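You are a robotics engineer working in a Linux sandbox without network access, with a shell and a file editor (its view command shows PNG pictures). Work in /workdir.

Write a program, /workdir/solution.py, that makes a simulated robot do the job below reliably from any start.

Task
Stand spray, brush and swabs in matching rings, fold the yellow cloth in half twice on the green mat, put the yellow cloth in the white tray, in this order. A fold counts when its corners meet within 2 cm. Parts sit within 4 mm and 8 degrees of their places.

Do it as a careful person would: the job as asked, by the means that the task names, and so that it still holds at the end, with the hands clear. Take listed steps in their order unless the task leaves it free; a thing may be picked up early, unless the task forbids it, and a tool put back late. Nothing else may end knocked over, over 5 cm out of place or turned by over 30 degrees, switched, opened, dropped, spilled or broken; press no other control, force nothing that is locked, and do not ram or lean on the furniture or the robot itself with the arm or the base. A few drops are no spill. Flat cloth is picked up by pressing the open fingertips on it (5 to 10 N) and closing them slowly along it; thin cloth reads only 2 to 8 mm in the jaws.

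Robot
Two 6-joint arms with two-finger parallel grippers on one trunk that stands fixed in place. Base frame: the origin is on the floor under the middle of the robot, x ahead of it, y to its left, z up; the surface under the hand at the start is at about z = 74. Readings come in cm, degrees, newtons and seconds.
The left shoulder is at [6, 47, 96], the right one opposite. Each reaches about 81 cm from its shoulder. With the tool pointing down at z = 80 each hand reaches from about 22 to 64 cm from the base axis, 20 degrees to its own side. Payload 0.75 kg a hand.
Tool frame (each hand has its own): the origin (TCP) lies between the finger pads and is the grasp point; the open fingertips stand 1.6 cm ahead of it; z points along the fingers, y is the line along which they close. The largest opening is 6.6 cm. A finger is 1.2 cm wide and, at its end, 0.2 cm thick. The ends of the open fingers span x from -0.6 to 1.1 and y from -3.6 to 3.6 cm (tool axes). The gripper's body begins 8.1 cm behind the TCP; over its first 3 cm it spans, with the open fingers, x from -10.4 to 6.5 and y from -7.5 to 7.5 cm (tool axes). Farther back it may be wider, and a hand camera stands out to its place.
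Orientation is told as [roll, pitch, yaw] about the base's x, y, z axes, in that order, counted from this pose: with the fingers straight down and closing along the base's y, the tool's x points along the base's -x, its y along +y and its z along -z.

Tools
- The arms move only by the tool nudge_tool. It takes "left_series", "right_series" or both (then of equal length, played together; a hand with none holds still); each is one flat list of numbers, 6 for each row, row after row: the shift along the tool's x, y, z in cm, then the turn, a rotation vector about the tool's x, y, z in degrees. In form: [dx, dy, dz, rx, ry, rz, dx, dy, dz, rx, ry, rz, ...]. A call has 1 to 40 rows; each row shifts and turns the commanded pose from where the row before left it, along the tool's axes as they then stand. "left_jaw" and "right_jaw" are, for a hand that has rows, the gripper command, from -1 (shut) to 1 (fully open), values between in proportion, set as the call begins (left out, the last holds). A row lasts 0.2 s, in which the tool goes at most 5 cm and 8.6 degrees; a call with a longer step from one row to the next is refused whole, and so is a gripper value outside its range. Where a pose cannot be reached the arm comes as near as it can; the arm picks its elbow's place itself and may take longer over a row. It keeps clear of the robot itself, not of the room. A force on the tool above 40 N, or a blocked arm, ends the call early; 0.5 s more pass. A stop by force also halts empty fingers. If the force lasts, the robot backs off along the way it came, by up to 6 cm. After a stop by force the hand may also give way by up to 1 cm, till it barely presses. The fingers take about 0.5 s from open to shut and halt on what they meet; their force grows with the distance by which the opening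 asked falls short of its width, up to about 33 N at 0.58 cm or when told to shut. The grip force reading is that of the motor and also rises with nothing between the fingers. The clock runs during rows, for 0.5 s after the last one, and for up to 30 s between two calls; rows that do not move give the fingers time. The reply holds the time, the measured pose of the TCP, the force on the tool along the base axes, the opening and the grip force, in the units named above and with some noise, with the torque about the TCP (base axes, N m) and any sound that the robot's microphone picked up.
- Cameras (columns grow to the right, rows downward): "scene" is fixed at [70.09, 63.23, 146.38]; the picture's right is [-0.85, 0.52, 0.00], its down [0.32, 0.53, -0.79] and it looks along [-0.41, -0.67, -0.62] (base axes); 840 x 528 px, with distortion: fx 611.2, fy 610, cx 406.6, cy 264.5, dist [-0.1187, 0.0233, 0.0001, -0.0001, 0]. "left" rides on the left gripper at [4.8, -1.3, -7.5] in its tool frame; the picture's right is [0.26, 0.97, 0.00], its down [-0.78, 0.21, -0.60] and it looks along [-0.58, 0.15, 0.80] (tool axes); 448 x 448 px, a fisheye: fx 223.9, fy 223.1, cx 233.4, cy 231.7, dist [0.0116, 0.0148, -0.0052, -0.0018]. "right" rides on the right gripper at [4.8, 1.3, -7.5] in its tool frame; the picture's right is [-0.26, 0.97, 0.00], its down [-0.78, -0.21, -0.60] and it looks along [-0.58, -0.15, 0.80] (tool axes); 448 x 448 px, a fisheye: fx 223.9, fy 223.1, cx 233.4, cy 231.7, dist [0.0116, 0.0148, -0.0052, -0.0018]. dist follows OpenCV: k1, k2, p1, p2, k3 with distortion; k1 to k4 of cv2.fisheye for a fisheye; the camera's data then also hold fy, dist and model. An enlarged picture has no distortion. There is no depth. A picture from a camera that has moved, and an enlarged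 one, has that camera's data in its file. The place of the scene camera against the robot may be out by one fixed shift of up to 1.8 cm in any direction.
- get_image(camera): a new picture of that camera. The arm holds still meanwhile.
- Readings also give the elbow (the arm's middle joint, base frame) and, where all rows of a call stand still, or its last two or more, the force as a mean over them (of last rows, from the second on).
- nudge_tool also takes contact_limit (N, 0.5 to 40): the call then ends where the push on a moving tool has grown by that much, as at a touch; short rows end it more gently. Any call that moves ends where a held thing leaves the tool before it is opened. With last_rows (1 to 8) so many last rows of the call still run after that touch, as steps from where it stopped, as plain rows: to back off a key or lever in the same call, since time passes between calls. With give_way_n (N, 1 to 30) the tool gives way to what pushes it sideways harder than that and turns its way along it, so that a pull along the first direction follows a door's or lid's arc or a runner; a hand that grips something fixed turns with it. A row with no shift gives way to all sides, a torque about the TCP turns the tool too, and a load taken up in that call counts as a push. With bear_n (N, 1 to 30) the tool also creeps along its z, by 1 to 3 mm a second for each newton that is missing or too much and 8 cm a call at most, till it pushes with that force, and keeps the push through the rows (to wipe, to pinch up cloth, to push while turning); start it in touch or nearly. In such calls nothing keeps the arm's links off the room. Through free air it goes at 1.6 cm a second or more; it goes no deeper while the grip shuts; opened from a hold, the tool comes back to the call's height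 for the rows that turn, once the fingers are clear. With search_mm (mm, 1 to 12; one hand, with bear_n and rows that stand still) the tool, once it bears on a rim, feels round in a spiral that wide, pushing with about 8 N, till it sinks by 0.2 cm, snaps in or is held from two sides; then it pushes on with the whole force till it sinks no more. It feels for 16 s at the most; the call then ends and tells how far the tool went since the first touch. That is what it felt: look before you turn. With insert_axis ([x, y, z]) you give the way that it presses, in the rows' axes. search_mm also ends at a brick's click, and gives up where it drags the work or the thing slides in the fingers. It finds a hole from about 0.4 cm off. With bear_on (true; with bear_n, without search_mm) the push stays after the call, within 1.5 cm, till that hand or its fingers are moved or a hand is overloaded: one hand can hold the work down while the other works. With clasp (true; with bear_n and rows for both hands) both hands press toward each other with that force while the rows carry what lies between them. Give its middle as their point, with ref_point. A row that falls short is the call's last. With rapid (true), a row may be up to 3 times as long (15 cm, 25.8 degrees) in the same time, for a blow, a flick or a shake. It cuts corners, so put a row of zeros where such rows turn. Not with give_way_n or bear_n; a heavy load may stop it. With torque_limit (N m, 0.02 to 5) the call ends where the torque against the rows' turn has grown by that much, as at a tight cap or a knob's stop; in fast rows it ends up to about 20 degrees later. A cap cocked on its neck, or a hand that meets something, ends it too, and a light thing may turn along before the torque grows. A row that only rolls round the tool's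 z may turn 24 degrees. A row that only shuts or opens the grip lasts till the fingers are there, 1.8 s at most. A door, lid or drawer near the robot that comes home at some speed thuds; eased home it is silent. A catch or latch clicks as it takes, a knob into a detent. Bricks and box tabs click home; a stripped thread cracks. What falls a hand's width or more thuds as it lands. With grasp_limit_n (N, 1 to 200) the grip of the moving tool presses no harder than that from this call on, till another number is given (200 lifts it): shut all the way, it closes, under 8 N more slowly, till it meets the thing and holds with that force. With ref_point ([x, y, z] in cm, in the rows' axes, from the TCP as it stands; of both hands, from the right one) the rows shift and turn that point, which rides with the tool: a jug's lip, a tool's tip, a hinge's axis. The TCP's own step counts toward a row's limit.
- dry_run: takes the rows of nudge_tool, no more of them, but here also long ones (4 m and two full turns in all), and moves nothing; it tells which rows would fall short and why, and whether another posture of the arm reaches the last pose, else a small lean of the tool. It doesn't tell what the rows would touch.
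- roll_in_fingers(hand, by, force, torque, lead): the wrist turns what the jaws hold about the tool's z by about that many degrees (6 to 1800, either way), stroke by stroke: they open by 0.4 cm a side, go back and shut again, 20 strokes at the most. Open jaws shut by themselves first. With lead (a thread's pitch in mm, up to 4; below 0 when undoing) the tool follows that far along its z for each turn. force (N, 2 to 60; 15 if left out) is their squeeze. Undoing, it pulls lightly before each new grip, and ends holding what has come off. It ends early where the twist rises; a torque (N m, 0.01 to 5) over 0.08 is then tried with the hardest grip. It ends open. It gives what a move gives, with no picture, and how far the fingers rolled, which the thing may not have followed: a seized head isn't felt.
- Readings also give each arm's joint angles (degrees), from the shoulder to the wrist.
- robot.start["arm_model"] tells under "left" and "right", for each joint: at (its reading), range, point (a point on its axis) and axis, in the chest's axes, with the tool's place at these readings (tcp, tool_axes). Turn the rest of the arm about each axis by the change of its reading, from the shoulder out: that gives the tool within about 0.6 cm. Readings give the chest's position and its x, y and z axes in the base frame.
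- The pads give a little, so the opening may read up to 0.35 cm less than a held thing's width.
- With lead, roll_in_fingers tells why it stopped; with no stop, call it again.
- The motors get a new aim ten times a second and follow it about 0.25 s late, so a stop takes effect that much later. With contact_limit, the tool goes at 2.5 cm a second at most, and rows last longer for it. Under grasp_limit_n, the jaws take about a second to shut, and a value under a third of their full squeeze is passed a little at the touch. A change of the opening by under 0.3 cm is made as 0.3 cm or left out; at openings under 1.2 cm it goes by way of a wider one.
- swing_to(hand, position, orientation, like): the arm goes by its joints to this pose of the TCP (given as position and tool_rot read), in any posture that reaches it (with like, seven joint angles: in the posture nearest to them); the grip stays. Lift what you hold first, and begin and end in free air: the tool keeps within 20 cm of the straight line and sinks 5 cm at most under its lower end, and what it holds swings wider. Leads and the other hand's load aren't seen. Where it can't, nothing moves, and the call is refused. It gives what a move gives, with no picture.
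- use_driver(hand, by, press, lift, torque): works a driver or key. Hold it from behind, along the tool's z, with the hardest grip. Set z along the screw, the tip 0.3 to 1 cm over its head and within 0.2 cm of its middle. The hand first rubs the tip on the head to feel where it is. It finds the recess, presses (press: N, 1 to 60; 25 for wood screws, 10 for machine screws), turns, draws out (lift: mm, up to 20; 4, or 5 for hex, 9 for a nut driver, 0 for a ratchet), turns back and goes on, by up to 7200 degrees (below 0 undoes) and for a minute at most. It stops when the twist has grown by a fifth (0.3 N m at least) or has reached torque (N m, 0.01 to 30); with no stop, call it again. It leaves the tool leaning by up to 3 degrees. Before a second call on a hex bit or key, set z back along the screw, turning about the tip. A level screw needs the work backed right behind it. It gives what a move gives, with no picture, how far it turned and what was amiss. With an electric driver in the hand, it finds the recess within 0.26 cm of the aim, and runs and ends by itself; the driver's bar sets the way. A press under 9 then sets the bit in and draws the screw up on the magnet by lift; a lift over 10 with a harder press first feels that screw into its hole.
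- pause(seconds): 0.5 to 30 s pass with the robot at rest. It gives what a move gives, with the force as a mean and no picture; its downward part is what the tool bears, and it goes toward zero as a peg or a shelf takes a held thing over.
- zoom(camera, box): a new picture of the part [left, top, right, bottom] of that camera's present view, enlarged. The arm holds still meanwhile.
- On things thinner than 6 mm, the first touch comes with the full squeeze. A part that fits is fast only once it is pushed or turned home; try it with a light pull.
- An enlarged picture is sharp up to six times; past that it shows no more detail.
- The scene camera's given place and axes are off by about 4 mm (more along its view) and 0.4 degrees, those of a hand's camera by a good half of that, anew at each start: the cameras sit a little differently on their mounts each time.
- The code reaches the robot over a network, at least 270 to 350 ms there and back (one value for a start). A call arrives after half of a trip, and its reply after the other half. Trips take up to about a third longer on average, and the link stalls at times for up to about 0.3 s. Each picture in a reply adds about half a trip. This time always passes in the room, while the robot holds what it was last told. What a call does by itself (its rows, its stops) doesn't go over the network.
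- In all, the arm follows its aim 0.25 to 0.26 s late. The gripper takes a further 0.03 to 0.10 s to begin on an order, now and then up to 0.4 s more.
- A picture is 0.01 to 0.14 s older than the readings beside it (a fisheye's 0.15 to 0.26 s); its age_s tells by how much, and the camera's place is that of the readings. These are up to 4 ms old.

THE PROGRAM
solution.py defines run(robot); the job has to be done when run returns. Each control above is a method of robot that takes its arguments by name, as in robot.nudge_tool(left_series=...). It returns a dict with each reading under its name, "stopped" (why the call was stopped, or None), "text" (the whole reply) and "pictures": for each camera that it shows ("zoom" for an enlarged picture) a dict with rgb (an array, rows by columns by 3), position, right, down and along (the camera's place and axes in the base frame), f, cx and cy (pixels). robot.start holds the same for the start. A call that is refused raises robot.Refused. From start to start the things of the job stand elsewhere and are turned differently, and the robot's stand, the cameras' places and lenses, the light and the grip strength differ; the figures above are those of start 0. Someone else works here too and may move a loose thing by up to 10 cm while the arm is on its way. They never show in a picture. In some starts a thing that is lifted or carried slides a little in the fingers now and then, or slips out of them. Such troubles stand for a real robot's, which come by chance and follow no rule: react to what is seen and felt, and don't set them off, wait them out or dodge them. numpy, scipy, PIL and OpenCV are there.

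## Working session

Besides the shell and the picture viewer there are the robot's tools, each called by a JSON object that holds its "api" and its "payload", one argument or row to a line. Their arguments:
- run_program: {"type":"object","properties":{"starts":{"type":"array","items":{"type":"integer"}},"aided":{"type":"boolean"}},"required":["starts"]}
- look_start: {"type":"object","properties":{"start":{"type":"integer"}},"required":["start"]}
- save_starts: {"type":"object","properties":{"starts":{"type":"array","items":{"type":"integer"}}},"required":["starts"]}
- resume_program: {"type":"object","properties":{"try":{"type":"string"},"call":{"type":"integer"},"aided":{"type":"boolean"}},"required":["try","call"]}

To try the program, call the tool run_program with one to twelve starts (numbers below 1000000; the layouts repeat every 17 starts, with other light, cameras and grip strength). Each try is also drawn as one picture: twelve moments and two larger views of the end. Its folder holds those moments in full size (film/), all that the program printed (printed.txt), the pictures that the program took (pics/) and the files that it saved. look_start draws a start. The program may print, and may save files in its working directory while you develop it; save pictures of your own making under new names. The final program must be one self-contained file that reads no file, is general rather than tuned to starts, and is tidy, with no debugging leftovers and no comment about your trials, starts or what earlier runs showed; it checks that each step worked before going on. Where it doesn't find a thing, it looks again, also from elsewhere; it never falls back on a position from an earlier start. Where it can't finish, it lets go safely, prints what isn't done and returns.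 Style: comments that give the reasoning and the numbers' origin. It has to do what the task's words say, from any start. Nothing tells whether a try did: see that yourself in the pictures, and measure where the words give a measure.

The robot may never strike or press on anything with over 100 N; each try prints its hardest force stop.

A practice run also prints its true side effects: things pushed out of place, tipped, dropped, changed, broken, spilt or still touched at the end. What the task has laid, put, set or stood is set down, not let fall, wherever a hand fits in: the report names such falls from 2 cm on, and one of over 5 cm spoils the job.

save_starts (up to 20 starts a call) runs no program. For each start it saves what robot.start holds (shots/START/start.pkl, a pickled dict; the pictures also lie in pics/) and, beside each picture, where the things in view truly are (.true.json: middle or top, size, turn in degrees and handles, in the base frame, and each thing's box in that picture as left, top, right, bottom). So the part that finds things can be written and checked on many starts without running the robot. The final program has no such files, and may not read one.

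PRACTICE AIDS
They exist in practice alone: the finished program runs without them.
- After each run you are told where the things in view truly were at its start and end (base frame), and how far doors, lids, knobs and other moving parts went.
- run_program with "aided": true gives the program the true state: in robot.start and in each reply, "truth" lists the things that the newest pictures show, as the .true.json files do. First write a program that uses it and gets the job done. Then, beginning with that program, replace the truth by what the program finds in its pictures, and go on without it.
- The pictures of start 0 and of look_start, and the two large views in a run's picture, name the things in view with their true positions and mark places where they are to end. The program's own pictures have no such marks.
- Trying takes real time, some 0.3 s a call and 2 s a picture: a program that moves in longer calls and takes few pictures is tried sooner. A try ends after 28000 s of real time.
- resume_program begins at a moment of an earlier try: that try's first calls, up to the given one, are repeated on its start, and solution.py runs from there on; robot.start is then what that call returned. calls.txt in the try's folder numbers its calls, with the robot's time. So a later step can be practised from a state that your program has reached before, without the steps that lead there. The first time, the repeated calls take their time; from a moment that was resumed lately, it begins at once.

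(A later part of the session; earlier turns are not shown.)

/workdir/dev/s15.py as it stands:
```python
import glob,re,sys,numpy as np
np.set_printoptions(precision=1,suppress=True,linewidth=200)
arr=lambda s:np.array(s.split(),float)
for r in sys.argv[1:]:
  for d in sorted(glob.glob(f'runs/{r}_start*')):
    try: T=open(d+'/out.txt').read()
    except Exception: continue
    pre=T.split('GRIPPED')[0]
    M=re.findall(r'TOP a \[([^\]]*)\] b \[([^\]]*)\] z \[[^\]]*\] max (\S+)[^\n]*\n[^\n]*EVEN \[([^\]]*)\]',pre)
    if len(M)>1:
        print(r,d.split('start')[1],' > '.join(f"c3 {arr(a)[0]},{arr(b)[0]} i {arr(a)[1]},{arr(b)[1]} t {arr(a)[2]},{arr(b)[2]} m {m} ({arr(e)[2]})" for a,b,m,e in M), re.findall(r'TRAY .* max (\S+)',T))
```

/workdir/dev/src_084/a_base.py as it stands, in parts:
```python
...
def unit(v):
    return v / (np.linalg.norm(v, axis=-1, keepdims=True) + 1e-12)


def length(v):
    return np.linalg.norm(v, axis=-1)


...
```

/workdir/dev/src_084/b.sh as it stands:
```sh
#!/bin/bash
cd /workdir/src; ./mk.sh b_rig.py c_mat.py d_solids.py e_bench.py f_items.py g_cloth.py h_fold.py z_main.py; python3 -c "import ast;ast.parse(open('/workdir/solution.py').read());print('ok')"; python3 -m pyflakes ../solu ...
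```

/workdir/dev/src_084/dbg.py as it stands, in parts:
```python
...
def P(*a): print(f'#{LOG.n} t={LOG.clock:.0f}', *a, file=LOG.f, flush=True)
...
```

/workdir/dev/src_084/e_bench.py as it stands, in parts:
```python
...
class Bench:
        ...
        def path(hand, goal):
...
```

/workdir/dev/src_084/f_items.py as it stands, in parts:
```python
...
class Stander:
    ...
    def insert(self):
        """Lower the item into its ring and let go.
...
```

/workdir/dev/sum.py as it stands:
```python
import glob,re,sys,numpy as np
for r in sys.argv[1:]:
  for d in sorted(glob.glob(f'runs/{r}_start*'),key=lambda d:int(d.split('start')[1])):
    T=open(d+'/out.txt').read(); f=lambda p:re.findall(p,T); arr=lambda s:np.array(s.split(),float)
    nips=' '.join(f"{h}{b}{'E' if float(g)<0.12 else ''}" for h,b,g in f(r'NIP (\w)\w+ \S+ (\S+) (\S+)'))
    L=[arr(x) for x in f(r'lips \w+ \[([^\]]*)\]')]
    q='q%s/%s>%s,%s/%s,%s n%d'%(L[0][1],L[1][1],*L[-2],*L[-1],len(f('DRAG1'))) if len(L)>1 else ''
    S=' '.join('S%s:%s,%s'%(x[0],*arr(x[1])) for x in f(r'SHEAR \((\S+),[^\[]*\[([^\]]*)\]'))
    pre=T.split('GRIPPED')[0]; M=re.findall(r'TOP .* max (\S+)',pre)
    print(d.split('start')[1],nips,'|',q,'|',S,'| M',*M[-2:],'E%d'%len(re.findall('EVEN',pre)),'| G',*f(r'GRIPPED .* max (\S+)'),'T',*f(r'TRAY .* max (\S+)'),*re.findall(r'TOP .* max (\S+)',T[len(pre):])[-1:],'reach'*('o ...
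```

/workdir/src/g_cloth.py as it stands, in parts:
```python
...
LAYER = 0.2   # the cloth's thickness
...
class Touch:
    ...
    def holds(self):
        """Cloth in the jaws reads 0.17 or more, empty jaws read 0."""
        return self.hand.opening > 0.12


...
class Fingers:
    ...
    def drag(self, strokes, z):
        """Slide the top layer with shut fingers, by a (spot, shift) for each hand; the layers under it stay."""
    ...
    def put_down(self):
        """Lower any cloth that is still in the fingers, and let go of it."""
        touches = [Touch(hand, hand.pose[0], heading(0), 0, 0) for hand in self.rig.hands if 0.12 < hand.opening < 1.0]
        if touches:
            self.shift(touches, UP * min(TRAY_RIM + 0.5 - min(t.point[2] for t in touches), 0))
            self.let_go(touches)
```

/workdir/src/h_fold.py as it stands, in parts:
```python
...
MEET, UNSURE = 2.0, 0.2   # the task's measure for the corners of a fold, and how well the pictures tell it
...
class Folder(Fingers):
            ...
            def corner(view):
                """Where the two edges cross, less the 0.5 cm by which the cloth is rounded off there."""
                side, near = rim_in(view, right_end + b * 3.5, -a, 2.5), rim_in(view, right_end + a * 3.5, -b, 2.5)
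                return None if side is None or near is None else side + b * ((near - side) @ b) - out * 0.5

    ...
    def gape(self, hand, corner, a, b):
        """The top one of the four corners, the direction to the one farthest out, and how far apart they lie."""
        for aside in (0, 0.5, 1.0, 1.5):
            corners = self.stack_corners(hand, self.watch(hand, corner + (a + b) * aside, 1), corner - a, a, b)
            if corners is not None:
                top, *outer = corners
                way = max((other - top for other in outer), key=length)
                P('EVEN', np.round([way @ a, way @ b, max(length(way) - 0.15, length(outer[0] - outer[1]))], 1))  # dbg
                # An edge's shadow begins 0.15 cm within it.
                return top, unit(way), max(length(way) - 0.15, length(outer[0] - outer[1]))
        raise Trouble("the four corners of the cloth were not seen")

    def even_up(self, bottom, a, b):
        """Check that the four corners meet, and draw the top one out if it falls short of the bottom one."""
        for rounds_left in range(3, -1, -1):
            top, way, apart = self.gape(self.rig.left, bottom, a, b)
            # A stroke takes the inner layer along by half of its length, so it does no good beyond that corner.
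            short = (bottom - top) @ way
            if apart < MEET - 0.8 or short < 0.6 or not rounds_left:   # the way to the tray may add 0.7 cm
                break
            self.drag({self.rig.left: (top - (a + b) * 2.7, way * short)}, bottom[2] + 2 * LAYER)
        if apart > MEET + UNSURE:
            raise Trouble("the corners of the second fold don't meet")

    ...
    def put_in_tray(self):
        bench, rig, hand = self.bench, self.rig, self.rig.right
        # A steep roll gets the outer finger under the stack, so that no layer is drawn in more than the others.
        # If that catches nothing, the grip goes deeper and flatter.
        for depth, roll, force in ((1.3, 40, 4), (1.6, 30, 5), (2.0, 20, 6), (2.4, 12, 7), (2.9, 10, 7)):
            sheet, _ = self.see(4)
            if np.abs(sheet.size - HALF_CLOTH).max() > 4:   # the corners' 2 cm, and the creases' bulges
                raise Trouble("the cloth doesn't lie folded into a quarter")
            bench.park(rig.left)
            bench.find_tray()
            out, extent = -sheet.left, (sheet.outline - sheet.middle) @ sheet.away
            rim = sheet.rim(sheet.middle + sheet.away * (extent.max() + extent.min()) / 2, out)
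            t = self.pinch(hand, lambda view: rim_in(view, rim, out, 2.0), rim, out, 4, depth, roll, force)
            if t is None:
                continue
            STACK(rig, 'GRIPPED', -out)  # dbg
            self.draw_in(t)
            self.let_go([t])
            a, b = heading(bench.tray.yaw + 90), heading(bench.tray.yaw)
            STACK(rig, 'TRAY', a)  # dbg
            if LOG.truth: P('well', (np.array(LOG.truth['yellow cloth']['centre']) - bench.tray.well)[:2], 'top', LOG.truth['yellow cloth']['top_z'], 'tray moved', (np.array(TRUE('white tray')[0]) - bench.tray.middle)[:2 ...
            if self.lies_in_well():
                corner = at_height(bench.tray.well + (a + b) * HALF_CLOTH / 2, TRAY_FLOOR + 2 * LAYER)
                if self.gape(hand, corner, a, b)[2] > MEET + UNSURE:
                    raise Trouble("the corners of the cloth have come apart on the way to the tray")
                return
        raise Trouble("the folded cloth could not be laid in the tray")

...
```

```bash
cd /workdir/src; python3 - <<'E'
import sys; sys.path.insert(0,'../dev'); from ed import sub
sub('g_cloth.py','''        """Cloth in the jaws reads 0.17 or more, empty jaws read 0."""
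        return self.hand.opening > 0.12''','''        """Cloth in the jaws reads 0.12 or more, empty jaws read 0."""
        return self.hand.opening > 0.07''')
sub('g_cloth.py','if 0.12 < hand.opening < 1.0]','if 0.07 < hand.opening < 1.0]')
sub('h_fold.py','''        """The top one of the four corners, the direction to the one farthest out, and how far apart they lie."""''','''        """The top one of the four corners, and how far apart they lie."""''')
sub('h_fold.py','''                way = max((other - top for other in outer), key=length)
                P('EVEN', np.round([way @ a, way @ b, max(length(way) - 0.15, length(outer[0] - outer[1]))], 1))  # dbg
                # An edge's shadow begins 0.15 cm within it.
                return top, unit(way), max(length(way) - 0.15, length(outer[0] - outer[1]))''','''                way = max((other - top for other in outer), key=length); P('EVEN', np.round([way @ a, way @ b, max(length(way) - 0.15, length(outer[0] - outer[1]))], 1))  # dbg
                # An edge's shadow begins 0.15 cm within it.
                return top, max(length(outer - top).max() - 0.15, length(outer[0] - outer[1]))''')
sub('h_fold.py','''        """Check that the four corners meet, and draw the top one out if it falls short of the bottom one."""
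        for rounds_left in range(3, -1, -1):
            top, way, apart = self.gape(self.rig.left, bottom, a, b)
            # A stroke takes the inner layer along by half of its length, so it does no good beyond that corner.
            short = (bottom - top) @ way
            if apart < MEET - 0.8 or short < 0.6 or not rounds_left:   # the way to the tray may add 0.7 cm
                break
            self.drag({self.rig.left: (top - (a + b) * 2.7, way * short)}, bottom[2] + 2 * LAYER)''','''        """Draw the top corner out to the bottom one, and check that all four meet."""
        for rounds_left in range(3, -1, -1):
            top, apart = self.gape(self.rig.left, bottom, a, b)
            # A stroke can only draw outward. It takes the two middle layers along by half of its length or more.
            short = sum(way * max((bottom - top) @ way, 0) for way in (a, b))
            if length(short) < 0.8 or not rounds_left:   # the way to the tray may set the top corner back by 0.9 cm
                break
            self.drag({self.rig.left: (top - (a + b) * 2.7, short)}, bottom[2] + 2 * LAYER)''')
sub('h_fold.py','self.gape(hand, corner, a, b)[2]','self.gape(hand, corner, a, b)[1]')
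E
cat c.sh b.sh mk.sh; ./c.sh; cat z_cloth.py
```

```text
#!/bin/bash
cd /workdir/src; ./mk.sh b_rig.py c_mat.py d_solids.py e_bench.py f_items.py g_cloth.py h_fold.py z_cloth.py
#!/bin/bash
cd /workdir/src; ./mk.sh b_rig.py c_mat.py d_solids.py e_bench.py f_items.py g_cloth.py h_fold.py z_main.py; python3 -c "import ast;ast.parse(open('/workdir/solution.py').read());print('ok')"; python3 -m pyflakes ../solution.py 2>&1 | head
#!/bin/bash
cd /workdir/src; cat a_base.py dbg.py "$@" > ../solution.py; python3 -m py_compile ../solution.py && date
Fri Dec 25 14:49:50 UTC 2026
V = dict(bias=np.zeros(2))
def run(robot):
    robot = LOG.wrap(robot)
    bench = Bench(robot); f = Folder(bench); rig = bench.rig
    try:
        bench.survey()
        bench.find_tray()
        f.first_fold(); f.second_fold(); f.put_in_tray()
    except Trouble as trouble:
        P('Trouble', trouble)
    except Exception:
        import traceback; P('Error', traceback.format_exc()[-900:].replace('\n', ' '))
    LOG.save()
```

{"api": "run_program", "payload": {
  "starts": [100105,100112,100124,100128,100129,100130,100131,100132,100133,100134,100135,100136],
  "aided": true
}}

```text
start 100105: the program ran to its end; ended at 249 s after 142 calls; force stops 0; side effects: none; picture: runs/085_start100105/film.png
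truly, at the start (base frame, cm): screen spray middle [60.0, -22.8, 79.6], turned 149.0 degrees; dust brush middle [60.8, -35.2, 78.2], turned -93.0 degrees; swab tube middle [68.4, -33.7, 78.0], turned -13.0 degrees; yellow cloth middle [45.0, 10.9, 74.3], its own corners [[26.7, 25.9, 74.3], [30.1, -6.2, 74.3], [62.2, -3.5, 74.3], [58.8, 28.6, 74.3]], 100% lying open; green mat top [47.3, 8.0, 74.2], turned 90.0 degrees; white tray top [39.1, -25.0, 74.4], turned 90.0 degrees; minus contact middle [35.6, -83.1, 75.5], turned -90.0 degrees; bridge contact middle [42.2, -83.1, 75.5], turned -90.0 degrees; contact rest middle [44.8, -85.5, 74.5], turned -90.0 degrees; lower battery shell middle [44.8, -64.0, 74.6], turned -90.0 degrees; white tray middle [41.8, -25.0, 75.7], turned -90.0 degrees; upper battery shell middle [56.3, -64.0, 74.7], turned -90.0 degrees; battery cell middle [34.8, -43.0, 75.5], turned -90.0 degrees; battery cell middle [38.8, -43.0, 75.5], turned 90.0 degrees; battery cell middle [42.8, -43.0, 75.5], turned 90.0 degrees
truly, at the end (base frame, cm): screen spray middle [60.0, -22.8, 79.6], turned 149.0 degrees; dust brush middle [60.8, -35.2, 78.2], turned -93.0 degrees; swab tube middle [68.4, -33.7, 78.0], turned -13.0 degrees; yellow cloth middle [39.4, -25.1, 74.8], its own corners [[47.4, -17.4, 74.5], [47.0, -17.3, 75.0], [47.0, -17.3, 74.8], [46.6, -17.0, 74.6]], 26% lying open; green mat top [47.3, 8.0, 74.2], turned 90.0 degrees; white tray top [39.4, -24.9, 74.4], turned 89.0 degrees; white tray middle [42.1, -24.9, 75.7], turned -91.0 degrees; port board middle [48.8, 58.8, 75.6], turned -90.0 degrees; battery cell middle [50.8, -43.0, 75.5], turned -90.0 degrees; battery cell middle [54.8, -43.0, 75.5], turned 90.0 degrees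; battery cell middle [46.8, -43.0, 75.5], turned -90.0 degrees; battery cell middle [42.8, -43.0, 75.5], turned 90.0 degrees; cell rest middle [44.8, -43.0, 74.5], turned -90.0 degrees; loudspeaker middle [54.7, 58.8, 75.7], turned -90.0 degrees; battery cell middle [38.8, -43.0, 75.5], turned 90.0 degrees; phone battery middle [48.7, 65.4, 75.7], turned -90.0 degrees

start 100112: the program ran to its end; ended at 248 s after 141 calls; force stops 0; side effects: none; picture: runs/085_start100112/film.png
truly, at the start (base frame, cm): screen spray middle [60.2, -24.7, 79.6], turned 162.0 degrees; dust brush middle [66.1, -20.2, 78.2], turned 82.0 degrees; swab tube middle [71.7, -24.4, 78.0], turned -24.0 degrees; yellow cloth middle [45.5, 6.0, 74.3], its own corners [[27.3, 21.2, 74.3], [30.4, -11.0, 74.3], [62.6, -8.6, 74.3], [59.5, 23.6, 74.3]], 100% lying open; green mat top [47.3, 8.0, 74.2], turned 90.0 degrees; white tray top [39.1, -25.0, 74.4], turned 90.0 degrees; white tray middle [41.8, -25.0, 75.7], turned -90.0 degrees; battery cell middle [42.8, -43.0, 75.5], turned 90.0 degrees; battery cell middle [38.8, -43.0, 75.5], turned 90.0 degrees; battery cell middle [46.8, -43.0, 75.5], turned -90.0 degrees; battery cell middle [34.8, -43.0, 75.5], turned -90.0 degrees; cell rest middle [44.8, -43.0, 74.5], turned -90.0 degrees; battery cell middle [50.8, -43.0, 75.5], turned -90.0 degrees; battery cell middle [54.8, -43.0, 75.5], turned 90.0 degrees
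truly, at the end (base frame, cm): screen spray middle [60.2, -24.7, 79.6], turned 162.0 degrees; dust brush middle [66.1, -20.2, 78.2], turned 82.0 degrees; swab tube middle [71.7, -24.4, 78.0], turned -24.0 degrees; yellow cloth middle [38.7, -25.5, 74.8], its own corners [[46.2, -17.2, 74.5], [45.8, -17.6, 75.0], [45.8, -17.5, 74.8], [45.6, -16.8, 74.6]], 26% lying open; green mat top [47.3, 8.0, 74.2], turned 90.0 degrees; white tray top [39.1, -25.0, 74.4], turned 90.0 degrees; white tray middle [41.8, -25.0, 75.7], turned -90.0 degrees; port board middle [48.8, 58.8, 75.6], turned -90.0 degrees; battery cell middle [50.8, -43.0, 75.5], turned -90.0 degrees; battery cell middle [54.8, -43.0, 75.5], turned 90.0 degrees; battery cell middle [46.8, -43.0, 75.5], turned -90.0 degrees; battery cell middle [42.8, -43.0, 75.5], turned 90.0 degrees; cell rest middle [44.8, -43.0, 74.5], turned -90.0 degrees; battery cell middle [38.8, -43.0, 75.5], turned 90.0 degrees; loudspeaker middle [54.7, 58.8, 75.7], turned -90.0 degrees; battery cell middle [34.8, -43.0, 75.5], turned -90.0 degrees

start 100124: the program ran to its end; ended at 251 s after 143 calls; force stops 0; side effects: none; picture: runs/085_start100124/film.png
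truly, at the start (base frame, cm): screen spray middle [59.4, -21.9, 79.6], turned -11.0 degrees; dust brush middle [61.1, -36.8, 78.2], turned 155.0 degrees; swab tube middle [58.9, -27.8, 78.0], turned -26.0 degrees; yellow cloth middle [45.3, 7.2, 74.3], its own corners [[26.5, 21.6, 74.3], [31.0, -10.4, 74.3], [63.0, -6.6, 74.3], [58.5, 25.4, 74.3]], 100% lying open; green mat top [47.3, 8.0, 74.2], turned 90.0 degrees; white tray top [39.1, -25.0, 74.4], turned 90.0 degrees; battery cell middle [46.8, -43.0, 75.5], turned -90.0 degrees; battery cell middle [42.8, -43.0, 75.5], turned 90.0 degrees; battery cell middle [50.8, -43.0, 75.5], turned -90.0 degrees; battery cell middle [38.8, -43.0, 75.5], turned 90.0 degrees; cell rest middle [44.8, -43.0, 74.5], turned -90.0 degrees; battery cell middle [54.8, -43.0, 75.5], turned 90.0 degrees; battery cell middle [34.8, -43.0, 75.5], turned -90.0 degrees; white tray middle [41.8, -25.0, 75.7], turned -90.0 degrees; lower battery shell middle [44.8, -64.0, 74.6], turned -90.0 degrees; upper battery shell middle [56.3, -64.0, 74.7], turned -90.0 degrees
truly, at the end (base frame, cm): screen spray middle [59.4, -21.9, 79.6], turned -11.0 degrees; dust brush middle [61.1, -36.8, 78.2], turned 155.0 degrees; swab tube middle [58.9, -27.8, 78.0], turned -26.0 degrees; yellow cloth middle [40.0, -24.8, 74.8], its own corners [[48.5, -18.0, 74.5], [48.6, -18.1, 75.0], [48.7, -18.0, 74.8], [47.7, -17.7, 74.7]], 27% lying open; green mat top [47.3, 8.0, 74.2], turned 90.0 degrees; white tray top [39.7, -24.8, 74.4], turned 88.0 degrees; white tray middle [42.4, -24.8, 75.7], turned -92.0 degrees; port board middle [48.8, 58.8, 75.6], turned -90.0 degrees; battery cell middle [54.8, -43.0, 75.5], turned 90.0 degrees; battery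 cell middle [50.8, -43.0, 75.5], turned -90.0 degrees; battery cell middle [46.8, -43.0, 75.5], turned -90.0 degrees; battery cell middle [42.8, -43.0, 75.5], turned 90.0 degrees; cell rest middle [44.8, -43.0, 74.5], turned -90.0 degrees; loudspeaker middle [54.7, 58.8, 75.7], turned -90.0 degrees; battery cell middle [38.8, -43.0, 75.5], turned 90.0 degrees; phone battery middle [48.7, 65.4, 75.7], turned -90.0 degrees

start 100128: the program ran to its end; ended at 256 s after 144 calls; force stops 0; side effects: none; picture: runs/085_start100128/film.png
truly, at the start (base frame, cm): screen spray middle [65.6, -42.1, 79.6], turned 99.0 degrees; dust brush middle [62.4, -29.7, 78.2], turned -149.0 degrees; swab tube middle [59.4, -42.3, 78.0], turned 51.0 degrees; yellow cloth middle [46.4, 0.3, 74.3], its own corners [[29.2, 16.6, 74.3], [30.3, -15.7, 74.3], [62.6, -15.3, 74.3], [61.5, 17.0, 74.3]], 100% lying open; green mat top [47.3, -2.0, 74.2], turned 90.0 degrees; white tray top [39.1, -35.0, 74.4], turned 90.0 degrees; battery cell middle [38.8, -53.0, 75.5], turned 90.0 degrees; battery cell middle [34.8, -53.0, 75.5], turned -90.0 degrees; battery cell middle [42.8, -53.0, 75.5], turned 90.0 degrees; battery cell middle [46.8, -53.0, 75.5], turned -90.0 degrees; white tray middle [41.8, -35.0, 75.7], turned -90.0 degrees; cell rest middle [44.8, -53.0, 74.5], turned -90.0 degrees; battery cell middle [50.8, -53.0, 75.5], turned -90.0 degrees; battery cell middle [54.8, -53.0, 75.5], turned 90.0 degrees
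truly, at the end (base frame, cm): screen spray middle [65.6, -42.1, 79.6], turned 99.0 degrees; dust brush middle [62.4, -29.7, 78.2], turned -149.0 degrees; swab tube middle [59.4, -42.3, 78.0], turned 51.0 degrees; yellow cloth middle [38.5, -35.0, 74.9], its own corners [[46.3, -27.6, 74.5], [46.4, -27.4, 74.9], [46.0, -26.7, 74.9], [46.0, -27.8, 74.7]], 27% lying open; green mat top [47.3, -2.0, 74.2], turned 90.0 degrees; white tray top [39.1, -35.0, 74.4], turned 90.0 degrees; white tray middle [41.8, -35.0, 75.7], turned -90.0 degrees; port board middle [48.8, 48.8, 75.6], turned -90.0 degrees; battery cell middle [50.8, -53.0, 75.5], turned -90.0 degrees; battery cell middle [54.8, -53.0, 75.5], turned 90.0 degrees; battery cell middle [46.8, -53.0, 75.5], turned -90.0 degrees; battery cell middle [42.8, -53.0, 75.5], turned 90.0 degrees; cell rest middle [44.8, -53.0, 74.5], turned -90.0 degrees; battery cell middle [38.8, -53.0, 75.5], turned 90.0 degrees; loudspeaker middle [54.7, 48.8, 75.7], turned -90.0 degrees; battery cell middle [34.8, -53.0, 75.5], turned -90.0 degrees

start 100129: the program ran to its end; ended at 286 s after 170 calls; force stops 0; side effects: none; picture: runs/085_start100129/film.png
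truly, at the start (base frame, cm): screen spray middle [60.2, -24.7, 79.6], turned 162.0 degrees; dust brush middle [66.1, -20.2, 78.2], turned 82.0 degrees; swab tube middle [71.7, -24.4, 78.0], turned -24.0 degrees; yellow cloth middle [45.5, 6.0, 74.3], its own corners [[27.3, 21.2, 74.3], [30.4, -11.0, 74.3], [62.6, -8.6, 74.3], [59.5, 23.6, 74.3]], 100% lying open; green mat top [47.3, 8.0, 74.2], turned 90.0 degrees; white tray top [39.1, -25.0, 74.4], turned 90.0 degrees; white tray middle [41.8, -25.0, 75.7], turned -90.0 degrees; battery cell middle [42.8, -43.0, 75.5], turned 90.0 degrees; battery cell middle [38.8, -43.0, 75.5], turned 90.0 degrees; battery cell middle [46.8, -43.0, 75.5], turned -90.0 degrees; battery cell middle [34.8, -43.0, 75.5], turned -90.0 degrees; cell rest middle [44.8, -43.0, 74.5], turned -90.0 degrees; battery cell middle [50.8, -43.0, 75.5], turned -90.0 degrees; battery cell middle [54.8, -43.0, 75.5], turned 90.0 degrees
truly, at the end (base frame, cm): screen spray middle [60.2, -24.7, 79.6], turned 162.0 degrees; dust brush middle [66.1, -20.2, 78.2], turned 82.0 degrees; swab tube middle [71.7, -24.4, 78.0], turned -24.0 degrees; yellow cloth middle [38.7, -24.7, 74.9], its own corners [[46.7, -17.5, 74.5], [46.8, -17.2, 74.9], [46.3, -16.3, 74.8], [46.1, -17.5, 74.6]], 26% lying open; green mat top [47.3, 8.0, 74.2], turned 90.0 degrees; white tray top [39.1, -25.0, 74.4], turned 90.0 degrees; white tray middle [41.8, -25.0, 75.7], turned -90.0 degrees; battery cell middle [50.8, -43.0, 75.5], turned -90.0 degrees; battery cell middle [54.8, -43.0, 75.5], turned 90.0 degrees; port board middle [48.8, 58.8, 75.6], turned -90.0 degrees; battery cell middle [46.8, -43.0, 75.5], turned -90.0 degrees; battery cell middle [42.8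, -43.0, 75.5], turned 90.0 degrees; cell rest middle [44.8, -43.0, 74.5], turned -90.0 degrees; battery cell middle [38.8, -43.0, 75.5], turned 90.0 degrees; loudspeaker middle [54.7, 58.8, 75.7], turned -90.0 degrees; battery cell middle [34.8, -43.0, 75.5], turned -90.0 degrees

start 100130: the program ran to its end; ended at 280 s after 165 calls; force stops 0; side effects: none; picture: runs/085_start100130/film.png
truly, at the start (base frame, cm): screen spray middle [61.4, -45.0, 79.6], turned 40.0 degrees; dust brush middle [69.0, -16.5, 78.2], turned 88.0 degrees; swab tube middle [68.0, -30.9, 78.0], turned -88.0 degrees; yellow cloth middle [46.0, 7.0, 74.3], its own corners [[27.6, 22.0, 74.3], [31.1, -10.1, 74.3], [63.3, -7.3, 74.3], [59.8, 24.8, 74.3]], 100% lying open; green mat top [47.3, 8.0, 74.2], turned 90.0 degrees; white tray top [39.1, -25.0, 74.4], turned 90.0 degrees; minus contact middle [35.6, -83.1, 75.5], turned -90.0 degrees; bridge contact middle [42.2, -83.1, 75.5], turned -90.0 degrees; contact rest middle [44.8, -85.5, 74.5], turned -90.0 degrees; lower battery shell middle [44.8, -64.0, 74.6], turned -90.0 degrees; white tray middle [41.8, -25.0, 75.7], turned -90.0 degrees; upper battery shell middle [56.3, -64.0, 74.7], turned -90.0 degrees; battery cell middle [34.8, -43.0, 75.5], turned -90.0 degrees; battery cell middle [38.8, -43.0, 75.5], turned 90.0 degrees
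truly, at the end (base frame, cm): screen spray middle [61.4, -45.0, 79.6], turned 40.0 degrees; dust brush middle [69.0, -16.5, 78.2], turned 88.0 degrees; swab tube middle [68.0, -30.9, 78.0], turned -88.0 degrees; yellow cloth middle [39.5, -25.1, 74.9], its own corners [[47.5, -17.7, 74.5], [47.8, -17.9, 75.0], [47.8, -17.8, 74.8], [46.8, -17.7, 74.7]], 26% lying open; green mat top [47.3, 8.0, 74.2], turned 90.0 degrees; white tray top [39.3, -24.9, 74.4], turned 89.0 degrees; white tray middle [42.0, -24.9, 75.7], turned -91.0 degrees; port board middle [48.8, 58.8, 75.6], turned -90.0 degrees; battery cell middle [50.8, -43.0, 75.5], turned -90.0 degrees; battery cell middle [54.8, -43.0, 75.5], turned 90.0 degrees; battery cell middle [46.8, -43.0, 75.5], turned -90.0 degrees; battery cell middle [42.8, -43.0, 75.5], turned 90.0 degrees; cell rest middle [44.8, -43.0, 74.5], turned -90.0 degrees; battery cell middle [38.8, -43.0, 75.5], turned 90.0 degrees; loudspeaker middle [54.7, 58.8, 75.7], turned -90.0 degrees; phone battery middle [48.7, 65.4, 75.7], turned -90.0 degrees

start 100131: the program ran to its end; ended at 332 s after 201 calls; force stops 0; side effects: none; picture: runs/085_start100131/film.png
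truly, at the start (base frame, cm): screen spray middle [67.2, -24.3, 79.6], turned -13.0 degrees; dust brush middle [61.3, -25.3, 78.2], turned -84.0 degrees; swab tube middle [62.6, -31.8, 78.0], turned 173.0 degrees; yellow cloth middle [46.0, 10.0, 74.3], its own corners [[29.5, 27.0, 74.3], [29.3, -5.4, 74.3], [61.6, -6.2, 74.3], [61.8, 26.1, 74.3]], 100% lying open; green mat top [47.3, 8.0, 74.2], turned 90.0 degrees; white tray top [39.1, -25.0, 74.4], turned 90.0 degrees; minus contact middle [35.6, -83.1, 75.5], turned -90.0 degrees; bridge contact middle [42.2, -83.1, 75.5], turned -90.0 degrees; contact rest middle [44.8, -85.5, 74.5], turned -90.0 degrees; lower battery shell middle [44.8, -64.0, 74.6], turned -90.0 degrees; white tray middle [41.8, -25.0, 75.7], turned -90.0 degrees; upper battery shell middle [56.3, -64.0, 74.7], turned -90.0 degrees; battery cell middle [34.8, -43.0, 75.5], turned -90.0 degrees; battery cell middle [38.8, -43.0, 75.5], turned 90.0 degrees
truly, at the end (base frame, cm): screen spray middle [67.2, -24.3, 79.6], turned -13.0 degrees; dust brush middle [61.3, -25.3, 78.2], turned -84.0 degrees; swab tube middle [62.6, -31.8, 78.0], turned 173.0 degrees; yellow cloth middle [39.0, -24.7, 75.0], its own corners [[46.4, -17.0, 74.5], [46.5, -17.0, 75.0], [46.9, -17.1, 74.9], [46.2, -16.9, 74.6]], 26% lying open; green mat top [47.3, 8.0, 74.2], turned 90.0 degrees; white tray top [39.1, -25.0, 74.4], turned 90.0 degrees; white tray middle [41.8, -25.0, 75.7], turned -90.0 degrees; port board middle [48.8, 58.8, 75.6], turned -90.0 degrees; battery cell middle [50.8, -43.0, 75.5], turned -90.0 degrees; battery cell middle [54.8, -43.0, 75.5], turned 90.0 degrees; battery cell middle [46.8, -43.0, 75.5], turned -90.0 degrees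; battery cell middle [42.8, -43.0, 75.5], turned 90.0 degrees; cell rest middle [44.8, -43.0, 74.5], turned -90.0 degrees; battery cell middle [38.8, -43.0, 75.5], turned 90.0 degrees; loudspeaker middle [54.7, 58.8, 75.7], turned -90.0 degrees; phone battery middle [48.7, 65.4, 75.7], turned -90.0 degrees

start 100132: the program ran to its end; ended at 242 s after 143 calls; force stops 0; side effects: none; picture: runs/085_start100132/film.png
truly, at the start (base frame, cm): screen spray middle [71.4, -23.9, 79.6], turned 0.0 degrees; dust brush middle [58.7, -35.9, 78.2], turned -178.0 degrees; swab tube middle [58.8, -26.3, 78.0], turned -145.0 degrees; yellow cloth middle [50.5, -1.5, 74.3], its own corners [[31.9, 13.1, 74.3], [35.9, -18.9, 74.3], [68.0, -15.5, 74.3], [64.0, 16.5, 74.3]], 100% lying open; green mat top [47.3, -2.0, 74.2], turned 90.0 degrees; white tray top [39.1, -35.0, 74.4], turned 90.0 degrees; white tray middle [41.8, -35.0, 75.7], turned -90.0 degrees; battery cell middle [34.8, -53.0, 75.5], turned -90.0 degrees; battery cell middle [38.8, -53.0, 75.5], turned 90.0 degrees; battery cell middle [42.8, -53.0, 75.5], turned 90.0 degrees; cell rest middle [44.8, -53.0, 74.5], turned -90.0 degrees; battery cell middle [46.8, -53.0, 75.5], turned -90.0 degrees; battery cell middle [50.8, -53.0, 75.5], turned -90.0 degrees; battery cell middle [54.8, -53.0, 75.5], turned 90.0 degrees
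truly, at the end (base frame, cm): screen spray middle [71.4, -23.9, 79.6], turned 0.0 degrees; dust brush middle [58.7, -35.9, 78.2], turned -178.0 degrees; swab tube middle [58.8, -26.3, 78.0], turned -145.0 degrees; yellow cloth middle [38.5, -34.5, 74.8], its own corners [[46.2, -26.7, 74.5], [46.1, -26.8, 75.0], [46.0, -26.1, 74.9], [45.3, -26.4, 74.7]], 26% lying open; green mat top [47.3, -2.0, 74.2], turned 90.0 degrees; white tray top [39.1, -35.0, 74.4], turned 90.0 degrees; white tray middle [41.8, -35.0, 75.7], turned -90.0 degrees; port board middle [48.8, 48.8, 75.6], turned -90.0 degrees; battery cell middle [50.8, -53.0, 75.5], turned -90.0 degrees; battery cell middle [54.8, -53.0, 75.5], turned 90.0 degrees; battery cell middle [46.8, -53.0, 75.5], turned -90.0 degrees; battery cell middle [42.8, -53.0, 75.5], turned 90.0 degrees; cell rest middle [44.8, -53.0, 74.5], turned -90.0 degrees; battery cell middle [38.8, -53.0, 75.5], turned 90.0 degrees; loudspeaker middle [54.7, 48.8, 75.7], turned -90.0 degrees; battery cell middle [34.8, -53.0, 75.5], turned -90.0 degrees

start 100133: the program ran to its end; ended at 279 s after 166 calls; force stops 0; side effects: none; picture: runs/085_start100133/film.png
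truly, at the start (base frame, cm): screen spray middle [63.0, -22.0, 79.6], turned 85.0 degrees; dust brush middle [58.3, -20.8, 78.2], turned 3.0 degrees; swab tube middle [67.3, -28.1, 78.0], turned 127.0 degrees; yellow cloth middle [45.0, 7.6, 74.3], its own corners [[26.8, 22.7, 74.3], [30.0, -9.4, 74.3], [62.2, -6.9, 74.3], [58.9, 25.3, 74.3]], 100% lying open; green mat top [47.3, 8.0, 74.2], turned 90.0 degrees; white tray top [39.1, -25.0, 74.4], turned 90.0 degrees; battery cell middle [42.8, -43.0, 75.5], turned 90.0 degrees; white tray middle [41.8, -25.0, 75.7], turned -90.0 degrees; battery cell middle [38.8, -43.0, 75.5], turned 90.0 degrees; battery cell middle [46.8, -43.0, 75.5], turned -90.0 degrees; battery cell middle [34.8, -43.0, 75.5], turned -90.0 degrees; cell rest middle [44.8, -43.0, 74.5], turned -90.0 degrees; battery cell middle [50.8, -43.0, 75.5], turned -90.0 degrees; battery cell middle [54.8, -43.0, 75.5], turned 90.0 degrees; lower battery shell middle [44.8, -64.0, 74.6], turned -90.0 degrees; upper battery shell middle [56.3, -64.0, 74.7], turned -90.0 degrees
truly, at the end (base frame, cm): screen spray middle [63.0, -22.0, 79.6], turned 85.0 degrees; dust brush middle [58.3, -20.8, 78.2], turned 3.0 degrees; swab tube middle [67.3, -28.1, 78.0], turned 127.0 degrees; yellow cloth middle [39.1, -25.6, 74.9], its own corners [[47.3, -18.4, 74.5], [47.3, -19.1, 75.2], [47.1, -18.4, 74.9], [47.0, -17.9, 74.6]], 26% lying open; green mat top [47.3, 8.0, 74.2], turned 90.0 degrees; white tray top [39.1, -25.0, 74.4], turned 90.0 degrees; white tray middle [41.8, -25.0, 75.7], turned -90.0 degrees; port board middle [48.8, 58.8, 75.6], turned -90.0 degrees; battery cell middle [50.8, -43.0, 75.5], turned -90.0 degrees; battery cell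 middle [54.8, -43.0, 75.5], turned 90.0 degrees; battery cell middle [46.8, -43.0, 75.5], turned -90.0 degrees; battery cell middle [42.8, -43.0, 75.5], turned 90.0 degrees; cell rest middle [44.8, -43.0, 74.5], turned -90.0 degrees; loudspeaker middle [54.7, 58.8, 75.7], turned -90.0 degrees; battery cell middle [38.8, -43.0, 75.5], turned 90.0 degrees; phone battery middle [48.7, 65.4, 75.7], turned -90.0 degrees

start 100134: the program ran to its end; ended at 257 s after 150 calls; force stops 0; side effects: none; picture: runs/085_start100134/film.png
truly, at the start (base frame, cm): screen spray middle [63.7, -40.5, 79.6], turned -136.0 degrees; dust brush middle [59.7, -25.6, 78.2], turned -145.0 degrees; swab tube middle [68.8, -22.5, 78.0], turned -136.0 degrees; yellow cloth middle [47.5, 6.2, 74.3], its own corners [[29.7, 21.9, 74.3], [32.0, -10.4, 74.3], [64.2, -8.8, 74.3], [62.0, 23.4, 74.3]], 100% lying open; green mat top [47.3, 3.0, 74.2], turned 90.0 degrees; white tray top [39.1, -30.0, 74.4], turned 90.0 degrees; minus contact middle [35.6, -88.1, 75.5], turned -90.0 degrees; bridge contact middle [42.2, -88.1, 75.5], turned -90.0 degrees; lower battery shell middle [44.8, -69.0, 74.6], turned -90.0 degrees; contact rest middle [44.8, -90.5, 74.5], turned -90.0 degrees; white tray middle [41.8, -30.0, 75.7], turned -90.0 degrees; battery cell middle [34.8, -48.0, 75.5], turned -90.0 degrees; battery cell middle [38.8, -48.0, 75.5], turned 90.0 degrees; upper battery shell middle [56.3, -69.0, 74.7], turned -90.0 degrees
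truly, at the end (base frame, cm): screen spray middle [63.7, -40.5, 79.6], turned -136.0 degrees; dust brush middle [59.7, -25.6, 78.2], turned -145.0 degrees; swab tube middle [68.8, -22.5, 78.0], turned -136.0 degrees; yellow cloth middle [38.4, -29.5, 74.9], its own corners [[46.2, -21.8, 74.5], [46.3, -21.9, 75.0], [45.6, -20.6, 75.0], [45.5, -22.1, 74.7]], 27% lying open; green mat top [47.3, 3.0, 74.2], turned 90.0 degrees; white tray top [39.1, -30.0, 74.4], turned 90.0 degrees; white tray middle [41.8, -30.0, 75.7], turned -90.0 degrees; port board middle [48.8, 53.8, 75.6], turned -90.0 degrees; battery cell middle [50.8, -48.0, 75.5], turned -90.0 degrees; battery cell middle [54.8, -48.0, 75.5], turned 90.0 degrees; battery cell middle [46.8, -48.0, 75.5], turned -90.0 degrees; battery cell middle [42.8, -48.0, 75.5], turned 90.0 degrees; cell rest middle [44.8, -48.0, 74.5], turned -90.0 degrees; battery cell middle [38.8, -48.0, 75.5], turned 90.0 degrees; loudspeaker middle [54.7, 53.8, 75.7], turned -90.0 degrees; phone battery middle [48.7, 60.4, 75.7], turned -90.0 degrees

start 100135: the program ran to its end; ended at 233 s after 141 calls; force stops 0; side effects: none; picture: runs/085_start100135/film.png
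truly, at the start (base frame, cm): screen spray middle [72.9, -24.1, 79.6], turned 88.0 degrees; dust brush middle [60.4, -28.3, 78.2], turned -36.0 degrees; swab tube middle [61.7, -41.7, 78.0], turned 133.0 degrees; yellow cloth middle [48.7, -3.0, 74.3], its own corners [[29.2, 10.5, 74.3], [35.2, -21.3, 74.3], [67.0, -16.0, 74.3], [61.1, 15.8, 74.3]], 100% lying open; green mat top [47.3, -2.0, 74.2], turned 90.0 degrees; white tray top [39.1, -35.0, 74.4], turned 90.0 degrees; battery cell middle [38.8, -53.0, 75.5], turned 90.0 degrees; battery cell middle [42.8, -53.0, 75.5], turned 90.0 degrees; battery cell middle [34.8, -53.0, 75.5], turned -90.0 degrees; battery cell middle [46.8, -53.0, 75.5], turned -90.0 degrees; white tray middle [41.8, -35.0, 75.7], turned -90.0 degrees; cell rest middle [44.8, -53.0, 74.5], turned -90.0 degrees; battery cell middle [50.8, -53.0, 75.5], turned -90.0 degrees; battery cell middle [54.8, -53.0, 75.5], turned 90.0 degrees; lower battery shell middle [44.8, -74.0, 74.6], turned -90.0 degrees; upper battery shell middle [56.3, -74.0, 74.7], turned -90.0 degrees
truly, at the end (base frame, cm): screen spray middle [72.9, -24.1, 79.6], turned 88.0 degrees; dust brush middle [60.4, -28.3, 78.2], turned -36.0 degrees; swab tube middle [61.7, -41.7, 78.0], turned 133.0 degrees; yellow cloth middle [38.8, -34.7, 74.9], its own corners [[46.5, -27.2, 74.5], [46.2, -26.7, 75.0], [46.1, -26.3, 74.8], [46.0, -27.1, 74.6]], 26% lying open; green mat top [47.3, -2.0, 74.2], turned 90.0 degrees; white tray top [39.1, -35.0, 74.4], turned 90.0 degrees; white tray middle [41.8, -35.0, 75.7], turned -90.0 degrees; port board middle [48.8, 48.8, 75.6], turned -90.0 degrees; battery cell middle [50.8, -53.0, 75.5], turned -90.0 degrees; battery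 cell middle [54.8, -53.0, 75.5], turned 90.0 degrees; battery cell middle [46.8, -53.0, 75.5], turned -90.0 degrees; battery cell middle [42.8, -53.0, 75.5], turned 90.0 degrees; cell rest middle [44.8, -53.0, 74.5], turned -90.0 degrees; loudspeaker middle [54.7, 48.8, 75.7], turned -90.0 degrees; battery cell middle [38.8, -53.0, 75.5], turned 90.0 degrees; phone battery middle [48.7, 55.4, 75.7], turned -90.0 degrees

start 100136: the program ran to its end; ended at 254 s after 152 calls; force stops 0; side effects: none; picture: runs/085_start100136/film.png
truly, at the start (base frame, cm): screen spray middle [61.7, -24.2, 79.6], turned 8.0 degrees; dust brush middle [62.6, -29.8, 78.2], turned 40.0 degrees; swab tube middle [70.8, -25.1, 78.0], turned -26.0 degrees; yellow cloth middle [49.1, 4.6, 74.3], its own corners [[30.7, 19.5, 74.3], [34.2, -12.6, 74.3], [66.4, -9.7, 74.3], [62.9, 22.4, 74.3]], 100% lying open; green mat top [47.3, 8.0, 74.2], turned 90.0 degrees; white tray top [39.1, -25.0, 74.4], turned 90.0 degrees; battery cell middle [38.8, -43.0, 75.5], turned 90.0 degrees; battery cell middle [42.8, -43.0, 75.5], turned 90.0 degrees; white tray middle [41.8, -25.0, 75.7], turned -90.0 degrees; battery cell middle [34.8, -43.0, 75.5], turned -90.0 degrees; battery cell middle [46.8, -43.0, 75.5], turned -90.0 degrees; cell rest middle [44.8, -43.0, 74.5], turned -90.0 degrees; battery cell middle [50.8, -43.0, 75.5], turned -90.0 degrees; battery cell middle [54.8, -43.0, 75.5], turned 90.0 degrees; lower battery shell middle [44.8, -64.0, 74.6], turned -90.0 degrees; upper battery shell middle [56.3, -64.0, 74.7], turned -90.0 degrees
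truly, at the end (base frame, cm): screen spray middle [61.7, -24.2, 79.6], turned 8.0 degrees; dust brush middle [62.6, -29.8, 78.2], turned 40.0 degrees; swab tube middle [70.8, -25.1, 78.0], turned -26.0 degrees; yellow cloth middle [38.7, -24.8, 74.8], its own corners [[47.0, -17.2, 74.5], [46.7, -17.7, 75.0], [46.6, -17.2, 74.9], [46.2, -16.9, 74.6]], 26% lying open; green mat top [47.3, 8.0, 74.2], turned 90.0 degrees; white tray top [39.2, -25.0, 74.4], turned 90.0 degrees; white tray middle [41.9, -25.0, 75.7], turned -90.0 degrees; port board middle [48.8, 58.8, 75.6], turned -90.0 degrees; battery cell middle [50.8, -43.0, 75.5], turned -90.0 degrees; battery cell middle [54.8, -43.0, 75.5], turned 90.0 degrees; battery cell middle [46.8, -43.0, 75.5], turned -90.0 degrees; battery cell middle [42.8, -43.0, 75.5], turned 90.0 degrees; cell rest middle [44.8, -43.0, 74.5], turned -90.0 degrees; loudspeaker middle [54.7, 58.8, 75.7], turned -90.0 degrees; battery cell middle [38.8, -43.0, 75.5], turned 90.0 degrees; phone battery middle [48.7, 65.4, 75.7], turned -90.0 degrees
```

```bash
cd /workdir; python3 dev/sum.py 085; python3 dev/s15.py 085; grep -h "tray moved" runs/085_*/out.txt; grep -E "TOP|EVEN|GRIPPED|TRAY|top" runs/085_start100134/out.txt | cut -c1-140
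```

```text
100105 l-0.12 r0.22 | q-2.6/-2.9>-0.2,-0.2/0.0,-0.2 n1 | S1.8:0.0,-0.1 | M 1.3 1.0 E2 | G 1.0 T 0.9 0.9  
100112 l0.03 r0.02 | q-2.5/-2.7>-0.2,-0.2/-0.1,-0.5 n1 | S1.8:0.0,-0.1 | M 1.3 0.8 E2 | G 1.1 T 0.9 0.9  
100124 l-0.09 r0.28 | q-2.5/-4.0>-0.3,-0.6/0.0,-0.2 n1 | S1.8:0.0,-0.1 | M 1.1 0.9 E2 | G 1.0 T 1.0 1.0  
100128 l0.11 r0.08 | q-5.3/-2.8>-0.5,0.0/-0.3,-0.4 n1 | S1.8:-0.0,-0.2 | M 1.3 0.8 E2 | G 0.8 T 1.1 1.1  
100129 l0.02 r-0.1 | q-5.5/-2.5>0.3,-0.6/0.5,0.1 n3 | S1.8:-0.0,-0.2 | M 1.7 1.3 E1 | G 1.2 T 1.3 1.3  
100130 l-0.12 r-0.02 | q-2.7/-2.4>-0.0,-0.3/0.2,0.0 n2 | S1.8:-0.0,-0.1 | M 1.3 0.9 E2 | G 0.9 T 1.1 1.1  
100131 l-0.07 r0.26 | q-2.7/-2.4>-0.2,-0.2/0.0,0.0 n4 | S1.8:0.0,-0.2 | M 1.5 0.7 E2 | G 0.8 T 0.8 0.8  
100132 l-0.17 r-0.17 | q-2.5/-2.8>-0.3,-0.3/0.1,-0.1 n1 | S1.8:0.0,-0.2 | M 1.2 1.1 E2 | G 1.0 T 1.0 1.0  
100133 l-0.04 r0.09 | q-2.9/-2.5>-0.1,-0.4/0.2,-0.1 n2 | S1.8:-0.0,-0.2 | M 1.4 0.9 E2 | G 1.5 T 1.4 1.4  
100134 l-0.05E r-0.26 l-0.31 | q-2.7/-2.1>-0.5,-0.3/-0.2,-0.2 n1 | S1.8:-0.0,-0.1 | M 1.6 1.4 E2 | G 1.3 T 1.5 1.5  
100135 l0.05 r0.13 | q-2.6/-2.6>-0.2,-0.3/-0.1,-0.2 n1 | S1.8:0.0,0.0 | M 1.4 0.8 E2 | G 0.8 T 1.0 1.0  
100136 l-0.02 r0.05 | q-2.8/-2.7>-0.1,-0.4/0.3,-0.1 n2 | S1.8:0.0,0.0 | M 1.1 1.0 E1 | G 1.4 T 1.0 1.0  
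085 100105 c3 0.0,-0.7 i -0.4,-0.4 t -1.1,-0.4 m 1.3 (1.2) > c3 0.7,-0.7 i 0.5,-0.4 t 0.2,-0.4 m 1.0 (1.1) ['0.9']
085 100112 c3 -0.2,-0.5 i -0.8,-0.4 t -1.1,-0.5 m 1.3 (1.2) > c3 0.7,-0.4 i 0.3,-0.2 t 0.0,-0.2 m 0.8 (0.5) ['0.9']
085 100124 c3 0.0,-1.0 i -0.2,-0.4 t -0.7,-0.7 m 1.1 (1.0) > c3 0.4,-0.8 i 0.4,-0.1 t 0.1,-0.1 m 0.9 (0.1) ['1.0']
085 100128 c3 -0.3,-0.4 i -0.1,-0.6 t -1.1,-0.4 m 1.3 (1.2) > c3 -0.1,-0.3 i 0.5,-0.4 t -0.1,-0.1 m 0.8 (0.8) ['1.1']
085 100130 c3 0.1,-0.7 i -0.2,0.0 t -1.0,-0.1 m 1.3 (1.1) > c3 0.3,-0.7 i 0.1,0.1 t -0.1,0.0 m 0.9 (0.1) ['1.1']
085 100131 c3 -0.2,-0.2 i -1.1,0.3 t -1.4,-0.3 m 1.5 (1.5) > c3 0.2,-0.2 i 0.2,0.5 t 0.1,0.0 m 0.7 (0.3) ['0.8']
085 100132 c3 -0.2,-0.5 i -0.3,-0.0 t -1.1,-0.0 m 1.2 (1.1) > c3 0.7,-0.8 i 0.7,-0.3 t 0.0,-0.3 m 1.1 (0.7) ['1.0']
085 100133 c3 -0.0,-0.6 i -0.2,-0.6 t -0.9,-0.7 m 1.4 (1.1) > c3 0.7,-0.3 i 0.6,-0.2 t -0.0,-0.1 m 0.9 (0.7) ['1.4']
085 100134 c3 -0.4,-0.7 i 0.8,-0.7 t -0.7,-0.2 m 1.6 (1.6) > c3 -0.1,-0.7 i 1.1,-0.7 t -0.0,-0.2 m 1.4 (1.3) ['1.5']
085 100135 c3 -0.2,-0.5 i -0.2,-0.6 t -1.3,-0.3 m 1.4 (1.3) > c3 0.2,-0.5 i 0.5,-0.6 t -0.1,-0.4 m 0.8 (0.9) ['1.0']
#135 t=240 well [0.03 0.  ] top 76.5 tray moved [0.03 0.22]
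#134 t=239 well [-0.58 -0.4 ] top 76.6 tray moved [-0.18  0.07]
#136 t=242 well [-0.14  0.2 ] top 76.4 tray moved [-0.44  0.25]
#137 t=248 well [-0.23 -0.14] top 77.4 tray moved [ 0.37 -0.14]
#163 t=277 well [-0.14  0.66] top 77.2 tray moved [0.26 0.37]
#158 t=270 well [ 0.43 -0.08] top 76.9 tray moved [0.23 0.16]
#194 t=323 well [0.04 0.08] top 77.2 tray moved [ 0.14 -0.24]
#136 t=233 well [-0.37  0.17] top 76.5 tray moved [ 0.23 -0.3 ]
#159 t=270 well [-0.05 -0.52] top 77.4 tray moved [-0.05  0.08]
#143 t=248 well [-0.68  0.27] top 77.4 tray moved [ 0.02 -0.24]
#134 t=225 well [-0.3   0.09] top 77.5 tray moved [-0.   -0.22]
#145 t=245 well [-0.78  0.21] top 77.0 tray moved [-0.28  0.01]
#20 t=38    text: stopped in row 2 (left hand): the held thing left the tool; the commanded pose is now the measured one ['stopped in row 2 
#86 t=154 TOP a [-0.5 -1.2 -2.8] b [-0.3  2.1  2.5] z [0.1 0. ] max 3.8 c0 [44.2 18.  74.3]
#86 t=154   top [-2.8  2.5 -0.  -0.4]
#89 t=158 TOP a [-0.4  0.5 -1. ] b [-0.5  0.4  0.9] z [0.3 0.3] max 1.6 c0 [44.2 18.  74.3]
#89 t=158   top [-1.2  1.   0.4 -0.6]
#92 t=161 TOP a [-0.4  0.8 -0.7] b [-0.6 -0.7 -0.1] z [0.5 0.4] max 1.6 c0 [44.2 18.  74.3]
#92 t=161   top [-0.9  0.   0.6 -0.6]
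#103 t=177 TOP a [-0.4  0.8 -0.7] b [-0.7 -0.7 -0.2] z [0.3 0.4] max 1.6 c0 [44.2 18.  74.3]
#103 t=177 EVEN [ 1.6 -0.7  1.6]
#115 t=196 TOP a [-0.1  1.1 -0. ] b [-0.7 -0.7 -0.2] z [0.4 0.5] max 1.4 c0 [44.2 18.  74.3]
#115 t=196 EVEN [ 1.2 -0.6  1.3]
#135 t=227 GRIPPED a [-0.2  1.1 -0.1] b [-0.7 -0.7 -0.2] z [0.3 0.5] max 1.3 c0 [44.2 18.  74.3]
#143 t=248 TRAY a [-0.3  1.2 -0.1] b [-0.7 -0.6  0.1] z [0.5 0.5] max 1.5 c0 [ 46.2 -21.8  74.5]
#143 t=248 well [-0.68  0.27] top 77.4 tray moved [ 0.02 -0.24]
#150 t=255 TOP a [-0.3  1.2 -0.1] b [-0.7 -0.6  0.1] z [0.5 0.5] max 1.5 c0 [ 46.2 -21.8  74.5]
#150 t=255 EVEN [ 1.4 -0.8  1.4]
```

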